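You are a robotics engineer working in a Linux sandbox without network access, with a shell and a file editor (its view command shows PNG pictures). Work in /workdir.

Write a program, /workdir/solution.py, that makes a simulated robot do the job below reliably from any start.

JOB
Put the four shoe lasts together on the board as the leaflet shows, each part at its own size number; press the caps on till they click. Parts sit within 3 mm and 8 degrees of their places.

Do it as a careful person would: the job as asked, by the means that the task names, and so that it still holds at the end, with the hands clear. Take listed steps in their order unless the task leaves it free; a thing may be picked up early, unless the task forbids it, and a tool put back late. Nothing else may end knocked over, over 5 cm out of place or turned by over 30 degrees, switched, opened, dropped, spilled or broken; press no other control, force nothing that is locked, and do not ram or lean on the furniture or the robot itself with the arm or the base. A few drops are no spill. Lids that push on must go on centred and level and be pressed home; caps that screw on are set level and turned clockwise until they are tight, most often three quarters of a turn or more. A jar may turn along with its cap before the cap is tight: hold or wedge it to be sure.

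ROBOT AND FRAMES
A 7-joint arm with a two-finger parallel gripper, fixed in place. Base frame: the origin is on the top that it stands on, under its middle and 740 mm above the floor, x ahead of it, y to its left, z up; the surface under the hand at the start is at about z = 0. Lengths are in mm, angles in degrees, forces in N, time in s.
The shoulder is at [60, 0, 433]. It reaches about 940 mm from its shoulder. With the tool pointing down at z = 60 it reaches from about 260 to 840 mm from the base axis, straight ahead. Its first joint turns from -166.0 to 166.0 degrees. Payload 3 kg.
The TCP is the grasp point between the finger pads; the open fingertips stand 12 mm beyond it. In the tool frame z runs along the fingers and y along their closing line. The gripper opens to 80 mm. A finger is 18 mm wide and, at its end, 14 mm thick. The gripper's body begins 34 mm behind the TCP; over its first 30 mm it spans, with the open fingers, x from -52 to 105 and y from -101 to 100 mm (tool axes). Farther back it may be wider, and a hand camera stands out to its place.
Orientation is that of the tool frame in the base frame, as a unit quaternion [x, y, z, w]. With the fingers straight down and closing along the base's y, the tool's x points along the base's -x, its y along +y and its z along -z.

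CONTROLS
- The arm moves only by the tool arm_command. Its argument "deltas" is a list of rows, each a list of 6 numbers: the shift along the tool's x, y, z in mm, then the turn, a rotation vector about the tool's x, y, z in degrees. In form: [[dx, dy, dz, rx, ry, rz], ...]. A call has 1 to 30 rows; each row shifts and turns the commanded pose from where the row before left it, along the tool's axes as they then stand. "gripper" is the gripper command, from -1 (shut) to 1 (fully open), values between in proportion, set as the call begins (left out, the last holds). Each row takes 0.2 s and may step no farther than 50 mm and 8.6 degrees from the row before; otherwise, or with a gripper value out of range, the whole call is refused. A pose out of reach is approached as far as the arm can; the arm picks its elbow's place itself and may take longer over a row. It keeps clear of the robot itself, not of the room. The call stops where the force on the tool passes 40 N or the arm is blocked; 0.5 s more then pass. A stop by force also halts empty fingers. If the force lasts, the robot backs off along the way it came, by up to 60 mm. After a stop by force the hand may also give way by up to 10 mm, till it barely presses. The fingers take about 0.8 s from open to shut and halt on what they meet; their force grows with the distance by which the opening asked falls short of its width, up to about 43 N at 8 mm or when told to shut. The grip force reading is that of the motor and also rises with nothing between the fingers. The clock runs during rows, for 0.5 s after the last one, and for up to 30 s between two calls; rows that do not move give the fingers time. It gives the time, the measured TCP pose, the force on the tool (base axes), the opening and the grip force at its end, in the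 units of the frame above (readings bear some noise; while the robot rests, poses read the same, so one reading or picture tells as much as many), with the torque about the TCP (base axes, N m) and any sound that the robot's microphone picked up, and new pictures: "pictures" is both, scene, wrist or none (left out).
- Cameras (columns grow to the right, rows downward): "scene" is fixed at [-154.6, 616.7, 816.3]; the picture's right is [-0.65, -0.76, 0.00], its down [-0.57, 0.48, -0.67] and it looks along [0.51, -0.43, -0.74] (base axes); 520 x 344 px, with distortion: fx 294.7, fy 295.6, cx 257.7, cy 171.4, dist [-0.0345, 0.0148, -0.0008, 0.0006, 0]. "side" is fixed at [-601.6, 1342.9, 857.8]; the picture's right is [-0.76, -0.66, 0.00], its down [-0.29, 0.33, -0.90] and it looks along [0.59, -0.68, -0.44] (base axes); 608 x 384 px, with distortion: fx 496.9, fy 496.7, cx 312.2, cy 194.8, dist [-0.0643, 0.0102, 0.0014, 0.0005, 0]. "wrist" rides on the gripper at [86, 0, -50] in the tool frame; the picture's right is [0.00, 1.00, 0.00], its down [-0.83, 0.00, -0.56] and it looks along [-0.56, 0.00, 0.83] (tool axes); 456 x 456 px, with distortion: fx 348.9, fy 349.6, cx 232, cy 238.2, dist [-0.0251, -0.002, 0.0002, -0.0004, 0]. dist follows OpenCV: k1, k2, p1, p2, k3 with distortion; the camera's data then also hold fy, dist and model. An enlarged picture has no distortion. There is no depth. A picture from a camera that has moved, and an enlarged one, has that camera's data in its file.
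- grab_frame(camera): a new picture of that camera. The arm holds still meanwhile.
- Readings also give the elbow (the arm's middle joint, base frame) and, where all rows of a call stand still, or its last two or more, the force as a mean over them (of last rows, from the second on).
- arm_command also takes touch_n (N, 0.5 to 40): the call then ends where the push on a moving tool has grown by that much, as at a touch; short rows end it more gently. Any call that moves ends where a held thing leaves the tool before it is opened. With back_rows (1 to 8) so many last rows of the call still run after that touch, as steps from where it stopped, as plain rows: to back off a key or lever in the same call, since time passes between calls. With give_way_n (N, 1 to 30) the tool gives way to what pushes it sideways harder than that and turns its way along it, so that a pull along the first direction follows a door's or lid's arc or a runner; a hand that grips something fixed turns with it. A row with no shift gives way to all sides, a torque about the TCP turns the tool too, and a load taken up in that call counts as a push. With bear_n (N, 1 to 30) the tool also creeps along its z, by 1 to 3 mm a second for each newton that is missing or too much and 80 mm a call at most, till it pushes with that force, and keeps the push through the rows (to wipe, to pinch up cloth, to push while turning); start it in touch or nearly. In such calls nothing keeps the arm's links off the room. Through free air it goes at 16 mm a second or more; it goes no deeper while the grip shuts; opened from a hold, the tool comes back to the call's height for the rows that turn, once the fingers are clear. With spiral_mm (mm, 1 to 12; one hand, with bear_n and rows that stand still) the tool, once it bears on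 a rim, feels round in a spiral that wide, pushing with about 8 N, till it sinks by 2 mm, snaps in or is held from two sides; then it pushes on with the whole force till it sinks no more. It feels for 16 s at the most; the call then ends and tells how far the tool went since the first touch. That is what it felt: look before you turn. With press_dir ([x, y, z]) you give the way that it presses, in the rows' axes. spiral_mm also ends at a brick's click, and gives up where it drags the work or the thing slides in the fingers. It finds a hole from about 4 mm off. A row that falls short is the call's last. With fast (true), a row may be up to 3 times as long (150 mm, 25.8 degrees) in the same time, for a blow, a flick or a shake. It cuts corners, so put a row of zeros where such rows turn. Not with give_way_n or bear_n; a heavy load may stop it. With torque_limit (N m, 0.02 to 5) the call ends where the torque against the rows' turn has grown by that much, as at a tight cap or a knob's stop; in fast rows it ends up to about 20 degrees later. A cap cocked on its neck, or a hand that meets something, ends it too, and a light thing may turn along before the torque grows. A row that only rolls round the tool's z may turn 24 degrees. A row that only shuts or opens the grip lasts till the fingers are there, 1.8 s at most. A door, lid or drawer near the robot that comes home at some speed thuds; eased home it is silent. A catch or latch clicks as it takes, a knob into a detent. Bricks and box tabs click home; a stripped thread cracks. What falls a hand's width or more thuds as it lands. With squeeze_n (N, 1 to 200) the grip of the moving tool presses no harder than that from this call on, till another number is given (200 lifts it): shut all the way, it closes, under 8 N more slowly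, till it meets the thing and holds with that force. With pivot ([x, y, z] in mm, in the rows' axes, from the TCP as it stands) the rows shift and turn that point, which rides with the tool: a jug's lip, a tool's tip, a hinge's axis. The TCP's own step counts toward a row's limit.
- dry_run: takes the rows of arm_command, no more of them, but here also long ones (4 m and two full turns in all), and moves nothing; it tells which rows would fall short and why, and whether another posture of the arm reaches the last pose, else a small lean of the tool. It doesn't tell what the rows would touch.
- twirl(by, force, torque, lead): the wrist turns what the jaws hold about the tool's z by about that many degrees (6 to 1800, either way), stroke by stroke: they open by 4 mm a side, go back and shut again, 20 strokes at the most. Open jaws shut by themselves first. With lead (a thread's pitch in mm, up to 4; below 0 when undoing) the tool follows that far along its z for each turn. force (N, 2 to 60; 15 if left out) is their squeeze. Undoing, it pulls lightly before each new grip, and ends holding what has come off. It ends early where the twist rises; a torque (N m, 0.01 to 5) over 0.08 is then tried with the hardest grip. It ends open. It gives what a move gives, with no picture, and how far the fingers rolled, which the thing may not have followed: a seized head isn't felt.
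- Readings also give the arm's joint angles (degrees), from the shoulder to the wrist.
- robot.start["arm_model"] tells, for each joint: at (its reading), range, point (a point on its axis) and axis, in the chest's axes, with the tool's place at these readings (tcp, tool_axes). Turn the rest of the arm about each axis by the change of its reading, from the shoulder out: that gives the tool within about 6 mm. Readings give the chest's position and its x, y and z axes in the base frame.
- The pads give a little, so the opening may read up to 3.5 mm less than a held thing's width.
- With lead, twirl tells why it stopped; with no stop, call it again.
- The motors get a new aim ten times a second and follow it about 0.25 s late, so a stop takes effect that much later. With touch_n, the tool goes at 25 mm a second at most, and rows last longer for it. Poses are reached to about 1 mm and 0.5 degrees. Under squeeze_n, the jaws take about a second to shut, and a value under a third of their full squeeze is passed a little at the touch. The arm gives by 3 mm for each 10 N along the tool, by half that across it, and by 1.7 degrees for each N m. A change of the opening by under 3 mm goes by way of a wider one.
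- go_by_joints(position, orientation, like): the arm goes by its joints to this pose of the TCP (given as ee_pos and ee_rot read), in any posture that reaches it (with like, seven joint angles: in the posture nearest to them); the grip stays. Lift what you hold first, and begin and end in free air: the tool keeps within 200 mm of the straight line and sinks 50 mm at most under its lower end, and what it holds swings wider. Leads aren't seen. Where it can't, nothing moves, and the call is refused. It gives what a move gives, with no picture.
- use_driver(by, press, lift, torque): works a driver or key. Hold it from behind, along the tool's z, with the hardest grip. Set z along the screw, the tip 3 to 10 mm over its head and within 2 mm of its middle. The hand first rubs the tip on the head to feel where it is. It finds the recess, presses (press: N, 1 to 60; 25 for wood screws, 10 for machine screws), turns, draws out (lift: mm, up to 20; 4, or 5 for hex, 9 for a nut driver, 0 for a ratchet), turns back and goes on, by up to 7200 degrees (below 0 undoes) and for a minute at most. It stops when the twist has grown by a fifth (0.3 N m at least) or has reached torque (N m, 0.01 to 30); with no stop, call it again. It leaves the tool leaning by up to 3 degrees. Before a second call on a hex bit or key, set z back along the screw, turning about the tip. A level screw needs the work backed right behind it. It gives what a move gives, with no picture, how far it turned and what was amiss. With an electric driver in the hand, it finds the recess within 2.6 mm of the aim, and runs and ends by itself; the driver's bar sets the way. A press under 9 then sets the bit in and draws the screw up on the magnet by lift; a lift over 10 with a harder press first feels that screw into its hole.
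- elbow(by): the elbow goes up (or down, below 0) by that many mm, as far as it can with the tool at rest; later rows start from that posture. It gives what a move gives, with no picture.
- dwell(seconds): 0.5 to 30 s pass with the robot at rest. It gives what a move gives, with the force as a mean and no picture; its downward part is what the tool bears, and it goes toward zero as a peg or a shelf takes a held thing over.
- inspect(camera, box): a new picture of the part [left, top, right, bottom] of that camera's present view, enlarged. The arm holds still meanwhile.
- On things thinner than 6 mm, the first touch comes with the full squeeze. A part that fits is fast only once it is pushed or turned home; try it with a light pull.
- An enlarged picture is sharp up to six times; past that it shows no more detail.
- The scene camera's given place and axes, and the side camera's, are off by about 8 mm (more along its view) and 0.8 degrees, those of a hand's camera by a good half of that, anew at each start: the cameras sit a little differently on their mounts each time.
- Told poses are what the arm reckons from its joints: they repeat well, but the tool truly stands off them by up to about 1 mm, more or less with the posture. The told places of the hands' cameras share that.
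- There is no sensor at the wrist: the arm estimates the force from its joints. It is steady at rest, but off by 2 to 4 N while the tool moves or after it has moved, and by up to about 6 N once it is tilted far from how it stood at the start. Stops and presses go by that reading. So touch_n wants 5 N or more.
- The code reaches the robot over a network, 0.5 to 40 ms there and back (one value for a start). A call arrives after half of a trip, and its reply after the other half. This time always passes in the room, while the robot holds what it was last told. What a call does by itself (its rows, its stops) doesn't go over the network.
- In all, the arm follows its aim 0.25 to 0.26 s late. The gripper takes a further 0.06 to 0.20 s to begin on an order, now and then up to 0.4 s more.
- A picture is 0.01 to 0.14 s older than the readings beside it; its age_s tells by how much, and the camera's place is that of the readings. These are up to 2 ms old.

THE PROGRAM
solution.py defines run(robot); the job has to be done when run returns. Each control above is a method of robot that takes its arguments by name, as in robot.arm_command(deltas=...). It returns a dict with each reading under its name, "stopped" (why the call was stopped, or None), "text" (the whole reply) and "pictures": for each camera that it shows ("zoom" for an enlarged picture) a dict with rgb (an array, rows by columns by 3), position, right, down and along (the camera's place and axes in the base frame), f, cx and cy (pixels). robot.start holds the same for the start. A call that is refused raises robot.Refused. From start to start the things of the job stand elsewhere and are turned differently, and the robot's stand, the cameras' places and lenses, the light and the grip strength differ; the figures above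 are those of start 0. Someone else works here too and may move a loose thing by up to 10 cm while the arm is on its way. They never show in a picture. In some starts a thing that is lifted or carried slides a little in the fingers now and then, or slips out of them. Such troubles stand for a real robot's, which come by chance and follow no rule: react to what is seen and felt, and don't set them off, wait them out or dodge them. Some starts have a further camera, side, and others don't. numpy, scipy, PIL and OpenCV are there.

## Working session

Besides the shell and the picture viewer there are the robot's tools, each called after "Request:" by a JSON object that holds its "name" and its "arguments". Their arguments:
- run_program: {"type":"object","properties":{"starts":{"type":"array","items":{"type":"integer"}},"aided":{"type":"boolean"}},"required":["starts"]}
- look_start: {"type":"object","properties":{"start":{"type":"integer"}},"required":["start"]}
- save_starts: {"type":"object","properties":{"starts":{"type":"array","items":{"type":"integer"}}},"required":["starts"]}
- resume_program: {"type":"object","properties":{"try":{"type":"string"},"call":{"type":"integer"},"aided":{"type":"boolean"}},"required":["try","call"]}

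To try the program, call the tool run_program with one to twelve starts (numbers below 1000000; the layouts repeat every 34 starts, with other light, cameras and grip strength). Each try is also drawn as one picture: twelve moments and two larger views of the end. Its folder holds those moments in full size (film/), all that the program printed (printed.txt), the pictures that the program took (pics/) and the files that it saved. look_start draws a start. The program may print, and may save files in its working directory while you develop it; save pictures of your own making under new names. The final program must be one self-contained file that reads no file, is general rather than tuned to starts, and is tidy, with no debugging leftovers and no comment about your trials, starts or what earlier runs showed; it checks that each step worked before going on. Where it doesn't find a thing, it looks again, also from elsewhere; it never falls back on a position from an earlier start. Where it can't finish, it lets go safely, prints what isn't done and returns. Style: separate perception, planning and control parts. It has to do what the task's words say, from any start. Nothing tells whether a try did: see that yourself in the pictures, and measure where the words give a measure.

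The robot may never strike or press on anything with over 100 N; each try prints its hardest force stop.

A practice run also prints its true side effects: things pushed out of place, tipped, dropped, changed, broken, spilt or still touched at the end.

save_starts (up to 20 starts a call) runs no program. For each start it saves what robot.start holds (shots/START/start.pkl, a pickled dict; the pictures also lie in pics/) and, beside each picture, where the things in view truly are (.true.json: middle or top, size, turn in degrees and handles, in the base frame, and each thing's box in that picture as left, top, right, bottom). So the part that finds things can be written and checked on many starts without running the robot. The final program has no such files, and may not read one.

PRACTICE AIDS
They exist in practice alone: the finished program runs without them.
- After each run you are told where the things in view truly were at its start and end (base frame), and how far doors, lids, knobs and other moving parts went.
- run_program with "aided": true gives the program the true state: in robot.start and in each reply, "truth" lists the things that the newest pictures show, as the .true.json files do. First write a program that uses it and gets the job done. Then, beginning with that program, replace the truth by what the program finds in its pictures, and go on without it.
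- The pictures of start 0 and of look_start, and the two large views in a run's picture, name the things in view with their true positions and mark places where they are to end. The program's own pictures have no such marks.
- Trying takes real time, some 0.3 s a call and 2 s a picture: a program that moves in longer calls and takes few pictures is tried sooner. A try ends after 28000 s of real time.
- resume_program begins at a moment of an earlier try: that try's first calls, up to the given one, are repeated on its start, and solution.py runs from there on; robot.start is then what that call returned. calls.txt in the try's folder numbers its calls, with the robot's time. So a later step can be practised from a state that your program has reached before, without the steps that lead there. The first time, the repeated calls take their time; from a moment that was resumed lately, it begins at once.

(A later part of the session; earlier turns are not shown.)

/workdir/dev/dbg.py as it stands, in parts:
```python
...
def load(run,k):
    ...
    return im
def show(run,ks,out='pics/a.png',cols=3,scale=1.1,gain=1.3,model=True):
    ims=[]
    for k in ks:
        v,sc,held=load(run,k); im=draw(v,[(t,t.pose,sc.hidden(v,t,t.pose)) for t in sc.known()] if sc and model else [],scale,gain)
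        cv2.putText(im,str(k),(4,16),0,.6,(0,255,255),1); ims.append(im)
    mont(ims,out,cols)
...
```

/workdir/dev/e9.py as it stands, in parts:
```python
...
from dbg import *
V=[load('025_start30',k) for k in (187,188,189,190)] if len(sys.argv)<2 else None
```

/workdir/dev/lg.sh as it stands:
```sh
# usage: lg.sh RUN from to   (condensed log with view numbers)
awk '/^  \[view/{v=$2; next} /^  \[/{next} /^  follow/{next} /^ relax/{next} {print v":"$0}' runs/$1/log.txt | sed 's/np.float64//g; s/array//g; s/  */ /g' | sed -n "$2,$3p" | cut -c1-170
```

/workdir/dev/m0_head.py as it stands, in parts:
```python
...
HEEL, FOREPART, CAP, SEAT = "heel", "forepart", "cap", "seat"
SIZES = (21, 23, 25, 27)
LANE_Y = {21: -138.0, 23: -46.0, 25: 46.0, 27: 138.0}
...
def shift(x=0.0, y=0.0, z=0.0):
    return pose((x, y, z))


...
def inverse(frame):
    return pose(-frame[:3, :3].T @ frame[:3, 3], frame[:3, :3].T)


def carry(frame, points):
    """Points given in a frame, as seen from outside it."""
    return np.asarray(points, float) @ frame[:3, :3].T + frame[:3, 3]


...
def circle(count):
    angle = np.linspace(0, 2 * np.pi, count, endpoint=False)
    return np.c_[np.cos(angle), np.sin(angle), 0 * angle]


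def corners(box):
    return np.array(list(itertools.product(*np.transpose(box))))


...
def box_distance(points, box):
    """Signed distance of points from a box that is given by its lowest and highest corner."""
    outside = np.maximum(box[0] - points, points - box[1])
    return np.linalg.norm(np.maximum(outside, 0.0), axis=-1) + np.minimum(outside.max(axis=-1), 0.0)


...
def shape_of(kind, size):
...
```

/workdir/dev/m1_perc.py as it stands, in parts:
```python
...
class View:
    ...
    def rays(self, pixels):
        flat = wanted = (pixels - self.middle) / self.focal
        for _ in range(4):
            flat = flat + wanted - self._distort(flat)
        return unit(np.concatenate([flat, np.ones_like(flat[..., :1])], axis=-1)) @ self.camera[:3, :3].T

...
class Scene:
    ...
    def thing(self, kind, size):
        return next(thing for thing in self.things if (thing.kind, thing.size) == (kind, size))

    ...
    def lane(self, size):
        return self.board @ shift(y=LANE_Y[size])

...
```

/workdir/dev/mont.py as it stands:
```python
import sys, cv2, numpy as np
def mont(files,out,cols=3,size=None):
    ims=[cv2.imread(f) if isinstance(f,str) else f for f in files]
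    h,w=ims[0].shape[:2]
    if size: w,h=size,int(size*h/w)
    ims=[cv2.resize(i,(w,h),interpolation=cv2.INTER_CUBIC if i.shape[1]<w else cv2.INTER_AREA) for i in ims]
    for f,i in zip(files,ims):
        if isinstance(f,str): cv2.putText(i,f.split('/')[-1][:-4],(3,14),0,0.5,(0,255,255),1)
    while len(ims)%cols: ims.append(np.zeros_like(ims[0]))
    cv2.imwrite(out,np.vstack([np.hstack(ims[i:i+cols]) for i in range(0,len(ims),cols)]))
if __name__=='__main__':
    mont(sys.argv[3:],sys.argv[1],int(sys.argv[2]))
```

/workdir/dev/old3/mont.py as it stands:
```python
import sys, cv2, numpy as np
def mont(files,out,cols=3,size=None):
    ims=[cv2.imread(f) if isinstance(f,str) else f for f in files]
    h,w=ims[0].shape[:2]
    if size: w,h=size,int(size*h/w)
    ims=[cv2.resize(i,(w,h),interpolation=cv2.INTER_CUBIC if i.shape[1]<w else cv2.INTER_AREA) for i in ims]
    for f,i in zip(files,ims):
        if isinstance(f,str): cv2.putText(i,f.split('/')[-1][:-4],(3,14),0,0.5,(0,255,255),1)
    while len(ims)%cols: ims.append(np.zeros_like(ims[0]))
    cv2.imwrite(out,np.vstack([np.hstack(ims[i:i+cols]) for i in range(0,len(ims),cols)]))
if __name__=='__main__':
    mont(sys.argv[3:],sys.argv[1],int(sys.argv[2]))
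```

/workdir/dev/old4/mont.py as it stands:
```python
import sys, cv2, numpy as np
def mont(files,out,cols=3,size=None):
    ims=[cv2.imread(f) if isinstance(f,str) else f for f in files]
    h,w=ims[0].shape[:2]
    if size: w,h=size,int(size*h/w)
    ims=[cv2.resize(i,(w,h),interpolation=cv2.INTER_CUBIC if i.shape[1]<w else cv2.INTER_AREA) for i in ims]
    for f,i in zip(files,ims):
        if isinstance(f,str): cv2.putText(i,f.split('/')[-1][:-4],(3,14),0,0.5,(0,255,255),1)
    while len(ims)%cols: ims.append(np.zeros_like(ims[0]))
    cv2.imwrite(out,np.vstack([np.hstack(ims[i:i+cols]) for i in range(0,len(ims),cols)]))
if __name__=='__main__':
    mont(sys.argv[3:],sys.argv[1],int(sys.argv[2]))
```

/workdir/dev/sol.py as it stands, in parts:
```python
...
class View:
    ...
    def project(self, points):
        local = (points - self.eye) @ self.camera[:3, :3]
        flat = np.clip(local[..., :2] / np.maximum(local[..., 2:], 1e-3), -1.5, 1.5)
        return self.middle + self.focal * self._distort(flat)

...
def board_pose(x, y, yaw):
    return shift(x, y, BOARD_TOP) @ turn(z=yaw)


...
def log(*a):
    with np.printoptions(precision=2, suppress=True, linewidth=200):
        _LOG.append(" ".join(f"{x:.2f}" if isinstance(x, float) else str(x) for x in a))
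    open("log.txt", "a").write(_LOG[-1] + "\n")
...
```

```bash
cd /workdir && sh dev/lg.sh 027_start98 1 2000 | awk '/take forepart 21/{f=1} /take forepart 2[357]|take cap/{f=0} f' | grep -v "search\|DRY\|fold" | head -130
```

```text
40:take forepart 21 [120.35 356.6 -0. ] tilt 0.00 cost 0.80 lean 8.00 t 202.50
41: hover [ 1.41 0.36 -0. -0. -0. -0.26] 0.98 0.93 [123.5 21.8 -30.3 158.3 30.1 5.9 76.7]
42: at grasp [-1.03 -0.03 -0. -0. -0. -0.85] 0.97 0.75
42: width 45.10 46.38 21.60
42: STOP [102. 8. -17. 167. 55. 3. -55.] [157.4, 294.7, 154.3] [-1.3, -1.0, -1.0] 0.00 stopped in row 14: the held thing left the tool; the commanded pose is
42:TROUBLE forepart 21: the arm stopped: stopped in row 14: the held thing left the tool; the commanded pose is now the measured one
46: SWING [ 114.2 -2.5 -56.8 164.4 17.8 28.8 -151.3] [ 89.3 -0.1 -30.34 163.73 9.21 21.72 -141.9 ] [ 113.2 -0.3 -54.3 163.8 8.5 21.7 -141.2] None 79.70
46: WRIST no [ 80.42 266.11 226.9 ] [10 10 10 10 10 10 10 10 10 10 10 10 10 10 10 10 10 10 10 10 10 10 10 10 10 5 -8 10 10 10 10 10]
46: WRIST no [ 80.42 266.11 226.9 ] [ 10 10 10 10 10 10 10 10 10 10 10 10 10 10 10 10 10 10 10 10 10 10 10 10 10 10 10 10 10 6 -9 -16 10 10]
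47: identify forepart 21 [0.92 0.68 0.47 0.37] 2.53 [ 86.35 206.67 0.78]
74:take forepart 21 [ 85.49 207.12 0. ] tilt 0.00 cost 4.74 lean 36.22 t 350.30
75: hover [-0.56 -0.1 0. 0. -0. -0.13] 0.94 1.00 [ 38.4 33.8 42.5 145.2 -37.8 54.6 -142. ]
76: at grasp [-0.42 -0.21 0. 0. -0. -0.29] 0.78 0.95
76: width 46.70 47.56 22.00
77: in hand [ 0.67 -0.25 -0.17 0.16 -0.55 0.41] 0.86 0.90 46.70
77: WRIST no [111.95 441.7 27.06] [10 10 10 10 10 10 10 10 10 10 10 10 10 10 10 10 10 10 10 10 10 10 10 10 10 10 10 1 2 -7]
77: WRIST no [111.95 441.7 27.06] [10 10 10 10 10 10 10 10 10 10 10 10 10 10 10 10 10 10 10 10 10 10 10 10 10 10 10 1 2 -7]
77: set down forepart 21 [125.02 416.8 0.57] 128.99 tilt 2.23 lean 35.79
81: identify forepart 21 [0.96] 1.76 [126.17 417.78 -1.55]
81:take forepart 21 [125.75 417.03 -0. ] tilt 0.00 cost 0.80 lean 8.00 t 395.50
82: hover [ 0.5 -0. 0. 0. 0. 0.19] 0.97 0.93 [ 57.7 23.6 17.4 151.5 -14.2 1.2 -41.6]
83: at grasp [-0.58 0.18 -0. -0. -0. -1.03] 0.96 0.79
83: width 44.80 46.38 22.40
84: in hand [ 0.32 0.72 -0.12 -0.04 -0.82 -0.53] 0.98 0.57 44.80
85: in hand [ 5.16 1.17 -4.85 0.37 -0.06 -0.47] 0.34 0.74 44.80
85:TROUBLE forepart 21: it has shifted in the fingers
86: in hand [ 5.49 1.4 -2.93 0.4 -4.04 -0.64] 0.31 0.84 44.80
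86: set down forepart 21 [138.04 438.03 0. ] 174.00 tilt 0.00 lean 7.17
86: STOP [ 96. 38. -7. 134. 60. 14. -144.] [120.7, 440.4, 46.1] [-1.2, -0.4, 0.0] 44.80 stopped in row 1: the force on the tool changed by as much as was aske
91: identify forepart 21 [0.97] 90.04 [ 94.61 444.38 7.6 ]
91:take forepart 21 [ 94.61 444.38 7.6 ] tilt 90.04 cost 2.28 lean 35.00 t 444.60
92: hover [-0.17 -0.39 -0.61 -0.18 -0.32 -0.03] 0.99 1.00 [ 66.1 27.9 1.8 133.8 53.4 42.3 25.8]
93: at grasp [ 1.32 0.45 0.03 0.56 0.24 -0.51] 0.99 0.80
93: width 47.70 48.54 22.10
94: in hand [-0.07 -0.68 0.06 -0.07 0.36 -0.04] 0.96 0.81 47.70
94: WRIST no [109.24 441.02 28.1 ] [ 10 10 10 3 -16 10]
94: WRIST no [109.24 441.02 28.1 ] [ 10 10 10 3 -16 10]
94: set down forepart 21 [120.98 422.81 0.02] 129.01 tilt 19.68 lean 35.00
98: identify forepart 21 [0.96] 1.27 [128.27 413.11 -1.71]
98:take forepart 21 [127.95 412.44 -0. ] tilt 0.00 cost 0.80 lean 8.00 t 498.20
99: hover [ 0.41 -0.11 0. 0. 0. 0.36] 0.98 0.93 [ 62.9 22.3 16.5 152.6 8.1 0.7 -58.6]
100: at grasp [-0.03 0.13 -0. -0. -0. -1.35] 0.97 0.78
100: width 44.80 46.38 21.60
101: in hand [ 2.77 0.11 -5.08 -0.01 -2.7 -0.05] 0.94 0.66 43.20
102: in hand [11.35 0.98 -8.69 0.27 -4.05 -0.42] 0.36 0.48 41.60
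102:TROUBLE forepart 21: it has shifted in the fingers
103: in hand [ 9.97 0.3 -7.06 0.08 -1.99 -0.11] 0.36 0.76 41.30
103: set down forepart 21 [138.04 438.03 0. ] 174.00 tilt 0.00 lean 5.29
103: STOP [ 78. 37. 6. 139. 23. 4. -115.] [122.3, 439.4, 49.1] [-2.9, -0.8, -3.3] 41.30 stopped in row 1: the force on the tool changed by as much as was aske
108: identify forepart 21 [0.97] 0.58 [110.07 441.77 -0.36]
108:take forepart 21 [110.09 441.76 -0. ] tilt 0.00 cost 7.50 lean 15.00 t 548.40
109: hover [ 0.44 -0.44 -0. 0. 0. 0.43] 0.96 0.94 [ 44.7 27. 31.5 146.3 7.8 10.6 -98.7]
110: at grasp [-0.07 0.78 -0. -0. -0. 0.12] 0.90 0.86
110: width 42.90 44.57 21.70
111: in hand [ 0.33 0.9 -0.59 0.2 -1.16 -0.56] 0.95 0.59 42.90
111: STOP [ 28. 18. 18. 169. -35. 10. -145.] [179.7, 205.3, 102.7] [-0.9, 0.9, -3.5] 0.00 stopped in row 2: the held thing left the tool; the commanded pose is 
111:TROUBLE forepart 21: the arm stopped: stopped in row 2: the held thing left the tool; the commanded pose is now the measured one
115: SWING [ 53.2 -7.6 -28.2 162.6 -13.4 22.2 -140.1] [ 26.21 2.52 3.95 163.03 -0.69 14.46 -147.5 ] [ 38.9 2.5 -8.2 163.1 1.2 14.4 -148.5] None 80.00
116: identify forepart 21 [0.9] 118.49 [200.37 185.86 48.03]
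116:shove forepart 21 [243.95 104.89 68.09] [143.84 278.03 68.09] lean 30.00 t 600.40
120: identify forepart 21 [0.92] 133.48 [128.01 280.01 39.76]
120:shove forepart 21 [158.11 223.67 55.17] [101.5 280.2 55.17] lean 20.00 t 654.20
124: identify forepart 21 [0.96] 153.59 [ 97.65 306.91 45.42]
124:shove forepart 21 [128.08 251.01 30.86] [ 99.78 279.27 30.86] lean 30.00 t 689.70
124: WRIST no [ 58.42 329. 297.31] [10 10 10 10 10 10 10 10 10 10 10 10 10 10 10 10 9 3 -4 -5 -7 -6 -3 7 10 10]
124: WRIST no [ 58.42 329. 297.31] [ 10 10 10 10 10 10 10 10 10 10 10 10 10 10 10 9 -3 -13 -24 -31 -33 -35 -36 -33 -27 -19 -10 -11]
128: identify forepart 21 [0.97] 154.14 [ 78.2 329.61 44.33]
128:take forepart 21 [ 78.2 329.61 44.33] tilt 154.14 cost 3.10 lean 50.77 t 732.60
129: hover [ 0.71 -0.01 -0.78 -0.19 -0.07 0.18] 0.99 0.90 [ 71. 40.7 5. 119.3 11. 69.7 22.5]
130: at grasp [-0.66 0.04 -0.63 0.03 0.2 -0.09] 0.98 0.63
130: width 48.30 48.79 21.90
131: in hand [-0.73 0.19 0.58 0.15 1. 0.15] 0.97 0.58 48.30
131: WRIST no [ 99.06 436.52 55.62] [ 10 10 10 10 10 10 10 10 10 10 6 -6 -21 -21]
131: WRIST no [ 99.06 436.52 55.62] [ 10 10 10 10 10 10 10 10 10 10 6 -6 -21 -21]
131: WRIST no [147.12 455. 55.62] [10 10 10 10 10 10 10 10 10 10 10 10 10 10 10 10 -2]
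131: WRIST no [147.12 455. 55.62] [10 10 10 10 10 10 10 10 10 10 10 10 10 10 10 10 -2]
131: set down forepart 21 [116.88 447.01 70.56] 35.26 tilt 62.15 lean 45.00
131: STOP [136. 52. -19. 141. 70. -33. 22.] [94.1, 430.0, 102.0] [-2.9, -1.5, -3.4] 68.20 bot's body; short by 34.0 mm and 0.0 degrees)
131:joints allow a turn abou
135: identify forepart 21 [0.97] 0.34 [100.3 456.61 -0.67]
135:take forepart 21 [100.24 456.64 -0. ] tilt 0.00 cost 0.80 lean 8.00 t 773.30
136: hover [ 0.13 0.37 0. -0. 0. -0.34] 0.98 0.93 [101.1 24.9 -14.6 144.3 -9. 8.8 80.6]
137: at grasp [-0.28 0.31 -0. -0. -0. -0.03] 0.97 0.80
137: width 45.10 46.38 22.10
137: STOP [102. 23. -16. 144. -8. 11. 80.] [103.2, 458.6, 134.8] [-2.3, -1.9, -1.1] 0.00 stopped in row 5: the held thing left the tool; the commanded pose is 
137:TROUBLE forepart 21: the arm stopped: stopped in row 5: the held thing left the tool; the commanded pose is now the measured one
142: identify forepart 21 [0.98] 124.45 [ 70.28 442. 34.23]
142:take forepart 21 [ 70.28 442. 34.23] tilt 124.45 cost 5.97 lean 51.61 t 806.60
143: hover [ 1.5 1.13 0.03 -0.13 -0.15 -0.22] 0.98 0.83 [ 57.9 35.3 8.8 133.3 70.5 49.7 -2.9]
144: at grasp [-0.63 -0.14 -0.34 0.26 -0.11 0.24] 0.96 0.71
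144: width 50.90 52.09 21.90
145: in hand [ 1.07 1.23 -0.59 0.08 -1.46 -1.28] 0.94 0.56 50.90
145: WRIST no [109.47 431.32 52.96] [ 10 10 10 10 10 10 -25 -26 -32 -24 -26 -14 -8]
145: WRIST no [109.47 431.32 52.96] [ 10 10 10 10 10 10 -25 -26 -32 -24 -26 -14 -8]
145: WRIST no [100.66 432.52 52.96] [ 10 10 10 8 -11 -30 10 10 10]
145: WRIST no [100.66 432.52 52.96] [ 10 10 10 8 -11 -30 10 10 10]
145: set down forepart 21 [ 76.65 446.28 69.68] 12.57 tilt 62.74 lean 49.48
145: WRIST no [111.93 385.72 332.82] [ 10 10 10 10 10 10 10 10 10 10 10 10 10 10 10 6 -5 -14 -24 -26 -24 -24 -21 -20 -16 -11]
145: WRIST no [111.93 385.72 332.82] [ 10 10 10 10 10 10 10 10 10 10 10 10 10 10 10 6 -5 -14 -24 -26 -24 -24 -21 -20 -16 -11]
149: identify forepart 21 [0.97] 154.18 [ 81.47 530.04 44.27]
149:take forepart 21 [ 81.47 530.04 44.27] tilt 154.18 cost 2.32 lean 36.34 t 885.20
150: hover [ 1.23 -0.54 -1.32 -0.35 -0.57 -0.45] 0.97 1.00 [ 83.4 41.3 17.6 113.1 -57.5 58.4 -188.4]
151: at grasp [-0.49 -0.38 -0.17 -0.1 -0.42 -0.22] 0.93 0.61
151: width 48.60 49.09 22.30
152: in hand [-1.62 -0.84 -0.05 0.05 -0.58 0.58] 0.90 0.54 48.60
152: WRIST no [100.77 469.3 52.98] [ 10 10 10 10 10 10 10 10 10 3 -13 -35 -32 -34 -30 -25 -18 -12 -6]
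152: WRIST no [100.77 469.3 52.98] [ 10 10 10 10 10 10 10 10 10 3 -13 -35 -32 -34 -30 -25 -18 -12 -6]
152: set down forepart 21 [ 95.53 473.4 73.34] 133.86 tilt 65.69 lean 55.00
156: identify forepart 21 [0.94] 1.67 [117.57 449.78 -0.87]
156:take forepart 21 [117.26 449.05 -0. ] tilt 0.00 cost 8.30 lean 8.00 t 940.00
157: hover [ 0.1 -0.43 0. -0. 0. 0.5 ] 0.97 0.93 [ 50.2 25.7 24.3 146.1 -22.2 7.8 -47.2]
158: at grasp [-0.35 0.72 -0. -0. -0. -0.11] 0.96 0.91
158: width 42.20 43.91 22.30
159: in hand [ 0.31 0.75 -0.05 -0.01 -0.41 -0.53] 0.95 0.67 42.20
160: in hand [ 10.96 0.32 -10.93 0.09 -1.2 -0.12] 0.59 0.62 42.20
163: STOP [ 63. 19. 6. 166. 46. 1. -200.] [203.3, 232.2, 100.6] [-3.4, -2.5, -2.9] 42.20 stopped in row 2: the force on the tool changed by as much as was aske
164: in hand [ 0.92 0.17 2.39 0.05 1.19 -0.1 ] 0.47 0.77 42.20
164: entry [ 2.1 0.49 -3.9 0.23 1.22 0.13] [-3.4, -2.5, -2.9] askew [-0.08 -2.29 -0. -0. 0. -3.81]
165: in hand [-0.74 -0.28 0.49 -0.06 0.56 0.11] 0.50 0.74 42.20
168: STOP [ 66. 19. 2. 166. 42. 4. -196.] [203.4, 233.0, 99.9] [-1.6, -2.4, -2.0] 41.90 stopped in row 2: the force on the tool changed by as much as was aske
169: in hand [-0.07 0.17 3.87 0.07 3.01 -0.07] 0.44 0.82 41.90
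169:TROUBLE forepart 21: it has shifted in the fingers
170: in hand [-1.34 -0.24 4.51 -0.14 3.39 0.06] 0.44 0.83 41.90
170: set down forepart 21 [138.04 438.03 0. ] 174.00 tilt 0.00 lean 8.13
170: STOP [ 85. 39. 0. 135. 52. 11. -141.] [138.3, 437.8, 41.8] [-1.0, 0.0, -1.2] 41.90 stopped in row 2: the force on the tool changed by as much as was aske
175: identify forepart 21 [0.98] 0.62 [124.71 439.82 -0.75]
175:take forepart 21 [124.66 439.83 -0. ] tilt 0.00 cost 7.50 lean 15.00 t 1001.40
176: hover [-0.22 0.32 -0. 0. -0. 0.26] 0.95 0.93 [ 31.1 31.4 39. 143.2 -17.3 17.7 -94.2]
177: at grasp [ 0.35 -0.05 -0. -0. -0. 0.18] 0.94 0.84
177: width 42.90 44.57 21.70
```

```bash
cd /workdir && export OMP_NUM_THREADS=1 OPENBLAS_NUM_THREADS=1; cat > /tmp/t2.py <<'EOF'
import sys; sys.path.insert(0,'dev')
from dbg import *
def edges(box):
    C=corners(box); return [np.linspace(a,b,60) for a,b in itertools.combinations(C,2) if (a!=b).sum()==1]
ims=[]
for run,k in [('025_start30',147),('025_start30',148),('025_start30',149),('025_start30',150),('027_start98',160),('027_start98',163)]:
    v,sc,held=load(run,k); s=1.4
    im=cv2.resize(((v.rgb/255).clip(0,1)**.6*255).astype(np.uint8)[...,::-1],None,fx=s,fy=s,interpolation=cv2.INTER_CUBIC)
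    for E in edges(np.array([[-200,-135,70],[140,215,100.]])):
        E=E[(E-v.eye)@v.camera[:3,2]>20]
        for p in (v.project(E)+.5)*s-.5: cv2.circle(im,tuple(np.round(p).astype(int)),1,(0,0,255),-1)
    cv2.putText(im,str(k),(4,16),0,.6,(0,255,255),1); ims.append(im)
mont(ims,'pics/a.png',3)
EOF
python /tmp/t2.py
```

```text
(no output)
```

View /workdir/pics/a.png

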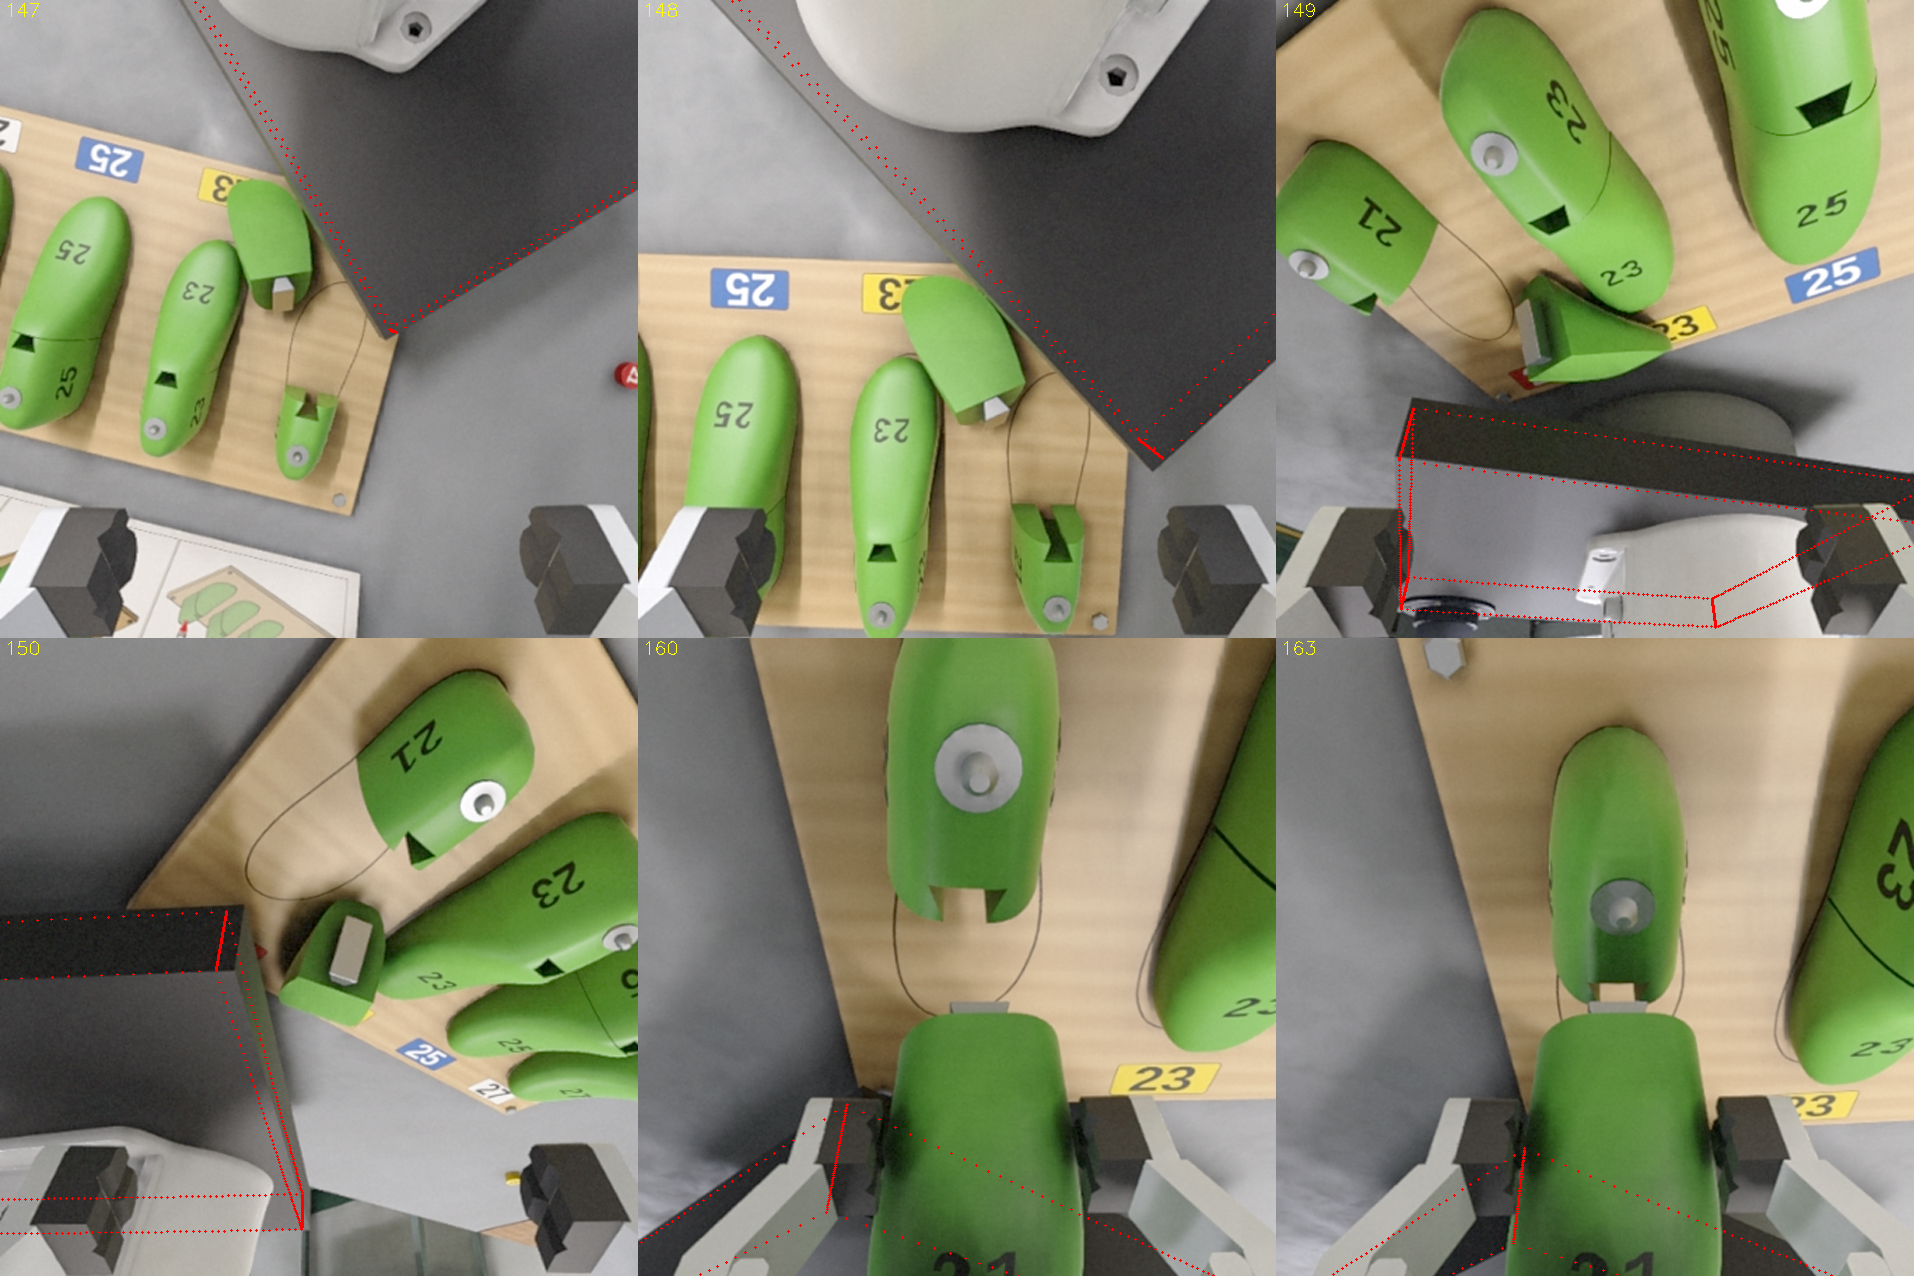

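```bash
cd /workdir && export OMP_NUM_THREADS=1 OPENBLAS_NUM_THREADS=1; cat > /tmp/t3.py <<'EOF'
import sys; sys.path.insert(0,'dev')
from dbg import *
def tri(obs):
    A=np.zeros((3,3)); b=np.zeros(3); R=[]
    for k,p in obs:
        v,_,_=load('025_start30',k); d=v.rays((np.array(p,float)+.5)/1.4-.5); M=np.eye(3)-np.outer(d,d); A+=M; b+=M@v.eye; R.append((M,v.eye))
    x=np.linalg.solve(A,b); return x,[np.linalg.norm(M@(x-e)).round(2) for M,e in R]
print(tri([(150,(236,332)),(149,(120,456)),(148,(515,470)),(147,(386,338))]))
print(tri([(150,(243,268)),(149,(135,398))]))
v,sc,_=load('025_start30',150)
for size in (21,23):
    sh=shape_of(FOREPART,size); P=carry(sc.lane(size),sh.skin); print(size,P[P[:,0].argmin()], carry(inverse(sc.lane(size)),P[P[:,0].argmin()]))
    for x in (145,147,149):
        m=(P[:,0]<x)&(P[:,1]<215)
        if m.any(): print(x, P[m].min(0),P[m].max(0))
print(sc.board, sc.thing(HEEL,21).pose)
EOF
python /tmp/t3.py; grep -n "def fit_pose" -A48 dev/m1_perc.py | head -80
```

```text
(array([146.86, 215.54, 101.04]), [np.float64(0.52), np.float64(0.41), np.float64(0.24), np.float64(0.68)])
(array([146.72, 216.44,  68.68]), [np.float64(0.25), np.float64(0.25)])
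21 [138.13 188.33  19.19] [ 79.8  -17.47   5.19]
145 [138.13 176.04  14.33] [144.99 204.59  30.52]
147 [138.13 174.85  14.13] [146.99 206.9   31.15]
149 [138.13 173.94  14.  ] [149.  211.2  31.8]
23 [197.28 118.34  19.49] [ 87.4  -18.15   5.49]
[[ -0.71   0.71   0.   304.46]
 [ -0.71  -0.71   0.   134.7 ]
 [  0.     0.     1.    14.  ]
 [  0.     0.     0.     1.  ]] [[ -0.72   0.7    0.   206.49]
 [ -0.7   -0.72  -0.   232.08]
 [ -0.    -0.     1.    14.  ]
 [  0.     0.     0.     1.  ]]
364:def fit_pose(views, thing, frame, hidden, blinds, slack, axes=None, reaches=(6, 3, 1.5, 1.5)):
365-    """Move a pose onto the edges in the pictures. slack: how far it may go along and about the given axes."""
366-    axes = np.eye(3) if axes is None else axes
367-    moved, match = np.zeros(6), Match(frame)
368-    for reach in reaches:
369-        centre = carry(frame, thing.shape.centre)
370-        found = [measure_outline(view, thing, frame, reach, mask, blinds) for view, mask in zip(views, hidden)]
371-        points, normals, gaps = (np.concatenate([one[k] for one in found]) for k in range(3))
372-        pixel = np.concatenate([np.linalg.norm(one[0] - view.eye, axis=1) / view.focal[0]
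373-                                for one, view in zip(found, views)])
374-        valid = np.isfinite(gaps)
375-        if valid.sum() < 8:
376-            return Match(frame, 0.0, max(one[3] for one in found))
377-        slopes = np.c_[normals @ axes, np.radians(np.cross(points - centre, normals) @ axes)][valid]
378-        gaps, noise, step = gaps[valid], 0.25 + 0.35 * pixel[valid], np.zeros(6)
379-        for tolerance in (reach, reach / 2, reach / 4, reach / 4):
380-            weights = 0.1 / (noise ** 2 * (1 + (gaps - slopes @ step) ** 2 / (noise ** 2 + tolerance ** 2)) ** 2)
381-            step = np.linalg.solve(slopes.T * weights @ slopes + np.diag(1 / slack ** 2),
382-                                   slopes.T * weights @ gaps - moved / slack ** 2)
383-        moved += step
384-        frame = shift(*(centre + axes @ step[:3])) @ turn(*(axes @ step[3:])) @ shift(*-centre) @ frame
385-        support = np.exp(-0.125 * ((gaps - slopes @ step) / noise) ** 2).sum() / len(valid)
386-        match = Match(frame, support, max(one[3] for one in found))
387-    return match
388-
389-
390-def blobs(mask, least):
391-    count, labels, stats, _ = cv2.connectedComponentsWithStats(mask.astype(np.uint8))
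392-    return [labels == k for k in range(1, count) if stats[k, cv2.CC_STAT_AREA] >= least]
393-
394-
395-def blob_centre(blob):
396-    rows, columns = np.nonzero(blob)
397-    return np.array([columns.mean(), rows.mean()])
398-
399-
400-def tangent_planes(view, blob, unsure):
401-    """Planes through the eye that touch a blob where it is not cut short: rows of outward normal and offset."""
402-    outward = circle(36)[:, :2]
403-    pixels = cv2.findNonZero(blob.astype(np.uint8))[:, 0]
404-    touch = pixels[(pixels @ outward.T).argmax(axis=0)] + 0.5 * outward
405-    normals = unit(np.cross(view.rays(touch + outward[:, ::-1] * [-1, 1]), view.rays(touch)))
406-    return np.c_[normals, normals @ view.eye][view.inside(touch) & ~view.marked(touch + 2 * outward, unsure)]
407-
408-
409-@lru_cache(maxsize=None)
410-def attitudes(upright):
411-    """Rotations in even steps: all upright ones, or all there are."""
412-    if upright:
```

Request:
{"name": "look_start", "arguments": {"start": 30}}

```text
time: 0.0
ee_pos: [483.9, 36.6, 339.6]
ee_rot: [0.0, 1.0, 0.0, 0.0]
contact_force: [0.0, 0.0, 0.0]
wrist_torque: [0.0, 0.0, 0.0]
width: 80.0
gripper_force: 0.1
joint angles: [2.8, -13.3, 2.2, 148.3, 0.7, 45.0, 4.4]
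elbow: [66.9, 2.9, 760.0]
chest position: [-0.0, -0.1, 433.0]
chest axes: [[1.0, -0.0002, 0.0], [0.0002, 1.0, 0.0], [0.0, 0.0, 1.0]]
pictures: runs/028_start30/pics/000_scene.png, runs/028_start30/pics/000_wrist.png, runs/028_start30/pics/000_side.png
```

View /workdir/runs/028_start30/pics/000_scene.png

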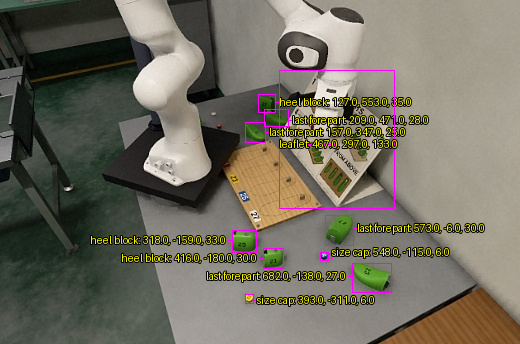

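```bash
cd /workdir && export OMP_NUM_THREADS=1 OPENBLAS_NUM_THREADS=1; cat > /tmp/t4.py <<'EOF'
import sys; sys.path.insert(0,'dev')
from dbg import *
import glob,os
# how near does each forepart's toe come to the plate, per layout (boards from real runs)
seen={}
for f in sorted(glob.glob('runs/0*/log.txt')):
    s=int(f.split('start')[1].split('/')[0])%34
    for l in open(f):
        if l.startswith('mount'):
            p=l.split('[')[2]; xy=list(map(float,p.split(']')[0].split())); seen[s]=(xy,float(p.split(']')[1].split()[0]))
box=np.array([[-200,-135],[147,216.]])
for s,(xy,yaw) in sorted(seen.items()):
    B=board_pose(*xy,yaw)
    print(s,xy,round(yaw),[round(box_distance(carry(B@shift(y=LANE_Y[z]),shape_of(FOREPART,z).skin)[:,:2],box).min()) for z in SIZES],[round(box_distance(carry(B@shift(22,LANE_Y[z]),shape_of(FOREPART,z).skin)[:,:2],box).min()) for z in SIZES])
EOF
python /tmp/t4.py
```

```text
0 [361.15, 80.46] -180 [130, 122, 114, 106] [108, 100, 92, 84]
1 [310.99, 179.04] -180 [127, 73, 64, 56] [112, 52, 42, 34]
2 [234.54, 276.02] -135 [97, 26, 40, 99] [81, 11, 24, 83]
3 [310.33, -19.92] -180 [79, 71, 63, 57] [57, 49, 41, 36]
4 [360.38, -69.73] -180 [129, 121, 113, 122] [107, 99, 91, 103]
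5 [360.01, 128.93] -180 [140, 121, 113, 105] [120, 99, 91, 83]
6 [359.2, -70.37] 180 [128, 120, 112, 121] [106, 98, 90, 102]
7 [359.09, 28.86] -180 [128, 120, 112, 104] [106, 98, 90, 82]
8 [304.65, 206.09] -135 [29, 50, 110, 169] [12, 35, 94, 153]
9 [303.69, 203.88] -135 [26, 50, 109, 168] [9, 34, 93, 152]
10 [359.89, 130.27] -180 [140, 121, 113, 105] [120, 99, 91, 83]
11 [345.82, -162.12] 135 [236, 165, 94, 52] [220, 149, 78, 31]
12 [311.05, 80.36] -180 [80, 72, 64, 56] [58, 50, 42, 34]
13 [359.43, 30.32] -180 [128, 120, 112, 105] [106, 98, 90, 83]
14 [359.42, -20.37] 180 [129, 120, 112, 105] [107, 98, 90, 83]
15 [358.84, 30.3] 180 [128, 120, 112, 104] [106, 98, 90, 82]
16 [310.8, 30.64] 180 [80, 72, 64, 56] [58, 50, 42, 34]
17 [359.96, -68.95] -180 [129, 121, 113, 122] [107, 99, 91, 103]
18 [359.35, -70.69] -180 [128, 120, 112, 122] [106, 98, 90, 103]
19 [359.71, 130.87] 180 [141, 121, 113, 104] [121, 99, 91, 82]
20 [361.09, 129.68] 180 [141, 122, 114, 106] [121, 100, 92, 84]
21 [360.37, 28.9] 180 [130, 121, 113, 105] [108, 99, 91, 83]
22 [359.18, 30.11] -180 [128, 120, 112, 104] [106, 98, 90, 82]
23 [346.82, -161.2] 135 [237, 166, 95, 52] [221, 150, 80, 30]
24 [275.12, -232.13] 135 [165, 95, 61, 109] [149, 78, 40, 93]
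25 [309.82, 80.48] -180 [79, 71, 63, 55] [57, 49, 41, 33]
26 [360.72, 80.23] 180 [130, 122, 114, 106] [108, 100, 92, 84]
27 [360.92, 130.85] 180 [142, 122, 114, 106] [121, 100, 92, 84]
28 [233.05, 276.48] -135 [97, 27, 38, 97] [82, 11, 23, 82]
29 [360.44, 30.07] -180 [129, 121, 113, 106] [107, 99, 91, 84]
30 [304.41, 134.69] -135 [-9, 50, 110, 169] [-25, 35, 94, 153]
31 [359.36, -20.72] 180 [128, 120, 112, 105] [106, 98, 90, 83]
32 [359.13, -69.69] -180 [128, 120, 112, 121] [106, 98, 90, 102]
33 [359.29, 79.79] 180 [129, 120, 112, 104] [107, 98, 90, 82]
```

```bash
cd /workdir && for r in 027_start64 027_start98 025_start30; do echo $r; grep -n "confirm forepart 23\|TROUBLE forepart 23" runs/$r/log.txt | cut -c1-150; done; grep -n -B22 "TROUBLE forepart 23" runs/027_start64/log.txt | cut -c1-170
```

```text
027_start64
172: confirm forepart 23 True [-0.99 -0.13 -0.   -0.    0.    0.88] 1.14
689: confirm forepart 23 False [-0.53  2.04 -0.   -0.    0.    6.33] 7.15
693: confirm forepart 23 False [-0.82  2.02 -0.   -0.    0.    6.27] 7.12
697: confirm forepart 23 False [-0.61  2.05  0.   -0.    0.    5.76] 6.71
704: confirm forepart 23 False [-0.6   3.67  0.   -0.    0.    5.47] 8.09
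705:TROUBLE forepart 23: it does not sit at its place
778: confirm forepart 23 True [-1.14  0.15 -0.    0.    0.    1.21] 1.60
793: confirm forepart 23 True [-1.09  0.26  0.   -0.    0.    1.01] 1.52
027_start98
161: confirm forepart 23 True [-0.4  -1.41  0.    0.   -0.    1.14] 0.63
779: confirm forepart 23 False [ 0.07  1.51  0.    0.   -0.    4.73] 5.31
783: confirm forepart 23 False [-0.51  1.5   0.    0.    0.    4.53] 5.17
787: confirm forepart 23 False [-0.47  1.61 -0.    0.   -0.    4.39] 5.16
792: confirm forepart 23 False [-0.14  2.71 -0.    0.   -0.    4.42] 6.26
793:TROUBLE forepart 23: it does not sit at its place
855: confirm forepart 23 True [-2.05 -0.05 -0.   -0.   -0.    0.71] 2.11
872: confirm forepart 23 True [-1.67 -0.36 -0.    0.   -0.    0.98] 1.71
025_start30
214: confirm forepart 23 True [ 0.32 -0.4   0.    0.   -0.   -0.35] 0.75
681: confirm forepart 23 False [-1.05  1.04 -0.    0.   -0.    1.34] 2.36
685: confirm forepart 23 False [-1.53  0.96  0.    0.   -0.    1.1 ] 2.39
689: confirm forepart 23 False [-1.63  1.05  0.    0.   -0.    0.85] 2.38
694: confirm forepart 23 False [-1.39  3.14 -0.    0.   -0.    0.64] 3.90
695:TROUBLE forepart 23: it does not sit at its place
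745: confirm forepart 23 False [-1.12  0.93 -0.    0.    0.    1.28] 2.25
749: confirm forepart 23 False [-1.82  0.94 -0.    0.    0.    1.26] 2.65
753: confirm forepart 23 True [-0.89  1.5   0.    0.    0.    0.02] 1.76
683- confirm cap 21 True [   0.22    0.09   -0.      0.     -0.   -179.32] 0.24
684-  [view 138 t=910.1]
685-  follow heel 23 [ 0.53 -0.11  0.   -0.    0.    0.14] 0.91 0.64
686- confirm heel 23 True [-0.2   1.37  0.    0.    0.    2.46] 0.18
687-  follow heel 23 [-0. -0.  0. -0.  0.  0.] 0.91 0.64
688-  follow forepart 23 [ 0.6   1.07  0.   -0.    0.    5.45] 0.97 0.71
689- confirm forepart 23 False [-0.53  2.04 -0.   -0.    0.    6.33] 7.15
690-  [view 139 t=911.9]
691-  follow heel 23 [ 0.72 -0.2   0.    0.   -0.    0.04] 0.95 0.41
692-  follow forepart 23 [ 0.42 -0.26  0.    0.    0.   -0.06] 0.96 0.70
693- confirm forepart 23 False [-0.82  2.02 -0.   -0.    0.    6.27] 7.12
694-  [view 140 t=917.8]
695-  follow heel 23 [ 0.65  0.53  0.    0.   -0.   -0.02] 0.89 0.62
696-  follow forepart 23 [ 0.9   0.5   0.   -0.    0.   -0.51] 0.98 0.72
697- confirm forepart 23 False [-0.61  2.05  0.   -0.    0.    5.76] 6.71
698- relax [ -42.6    0.8   65.   167.1   18.8   25.8 -162.4] [321.25 116.13 170.09]
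699-  [swing 1.7 1.5]
700-  [swing 1.7 1.6]
701-  [view 141 t=924.5]
702-  follow heel 23 [-0.94 -0.6   0.   -0.   -0.   -0.77] 0.82 0.60
703-  follow forepart 23 [-0.77  1.56  0.   -0.    0.   -0.28] 0.91 0.70
704- confirm forepart 23 False [-0.6   3.67  0.   -0.    0.    5.47] 8.09
705:TROUBLE forepart 23: it does not sit at its place
```

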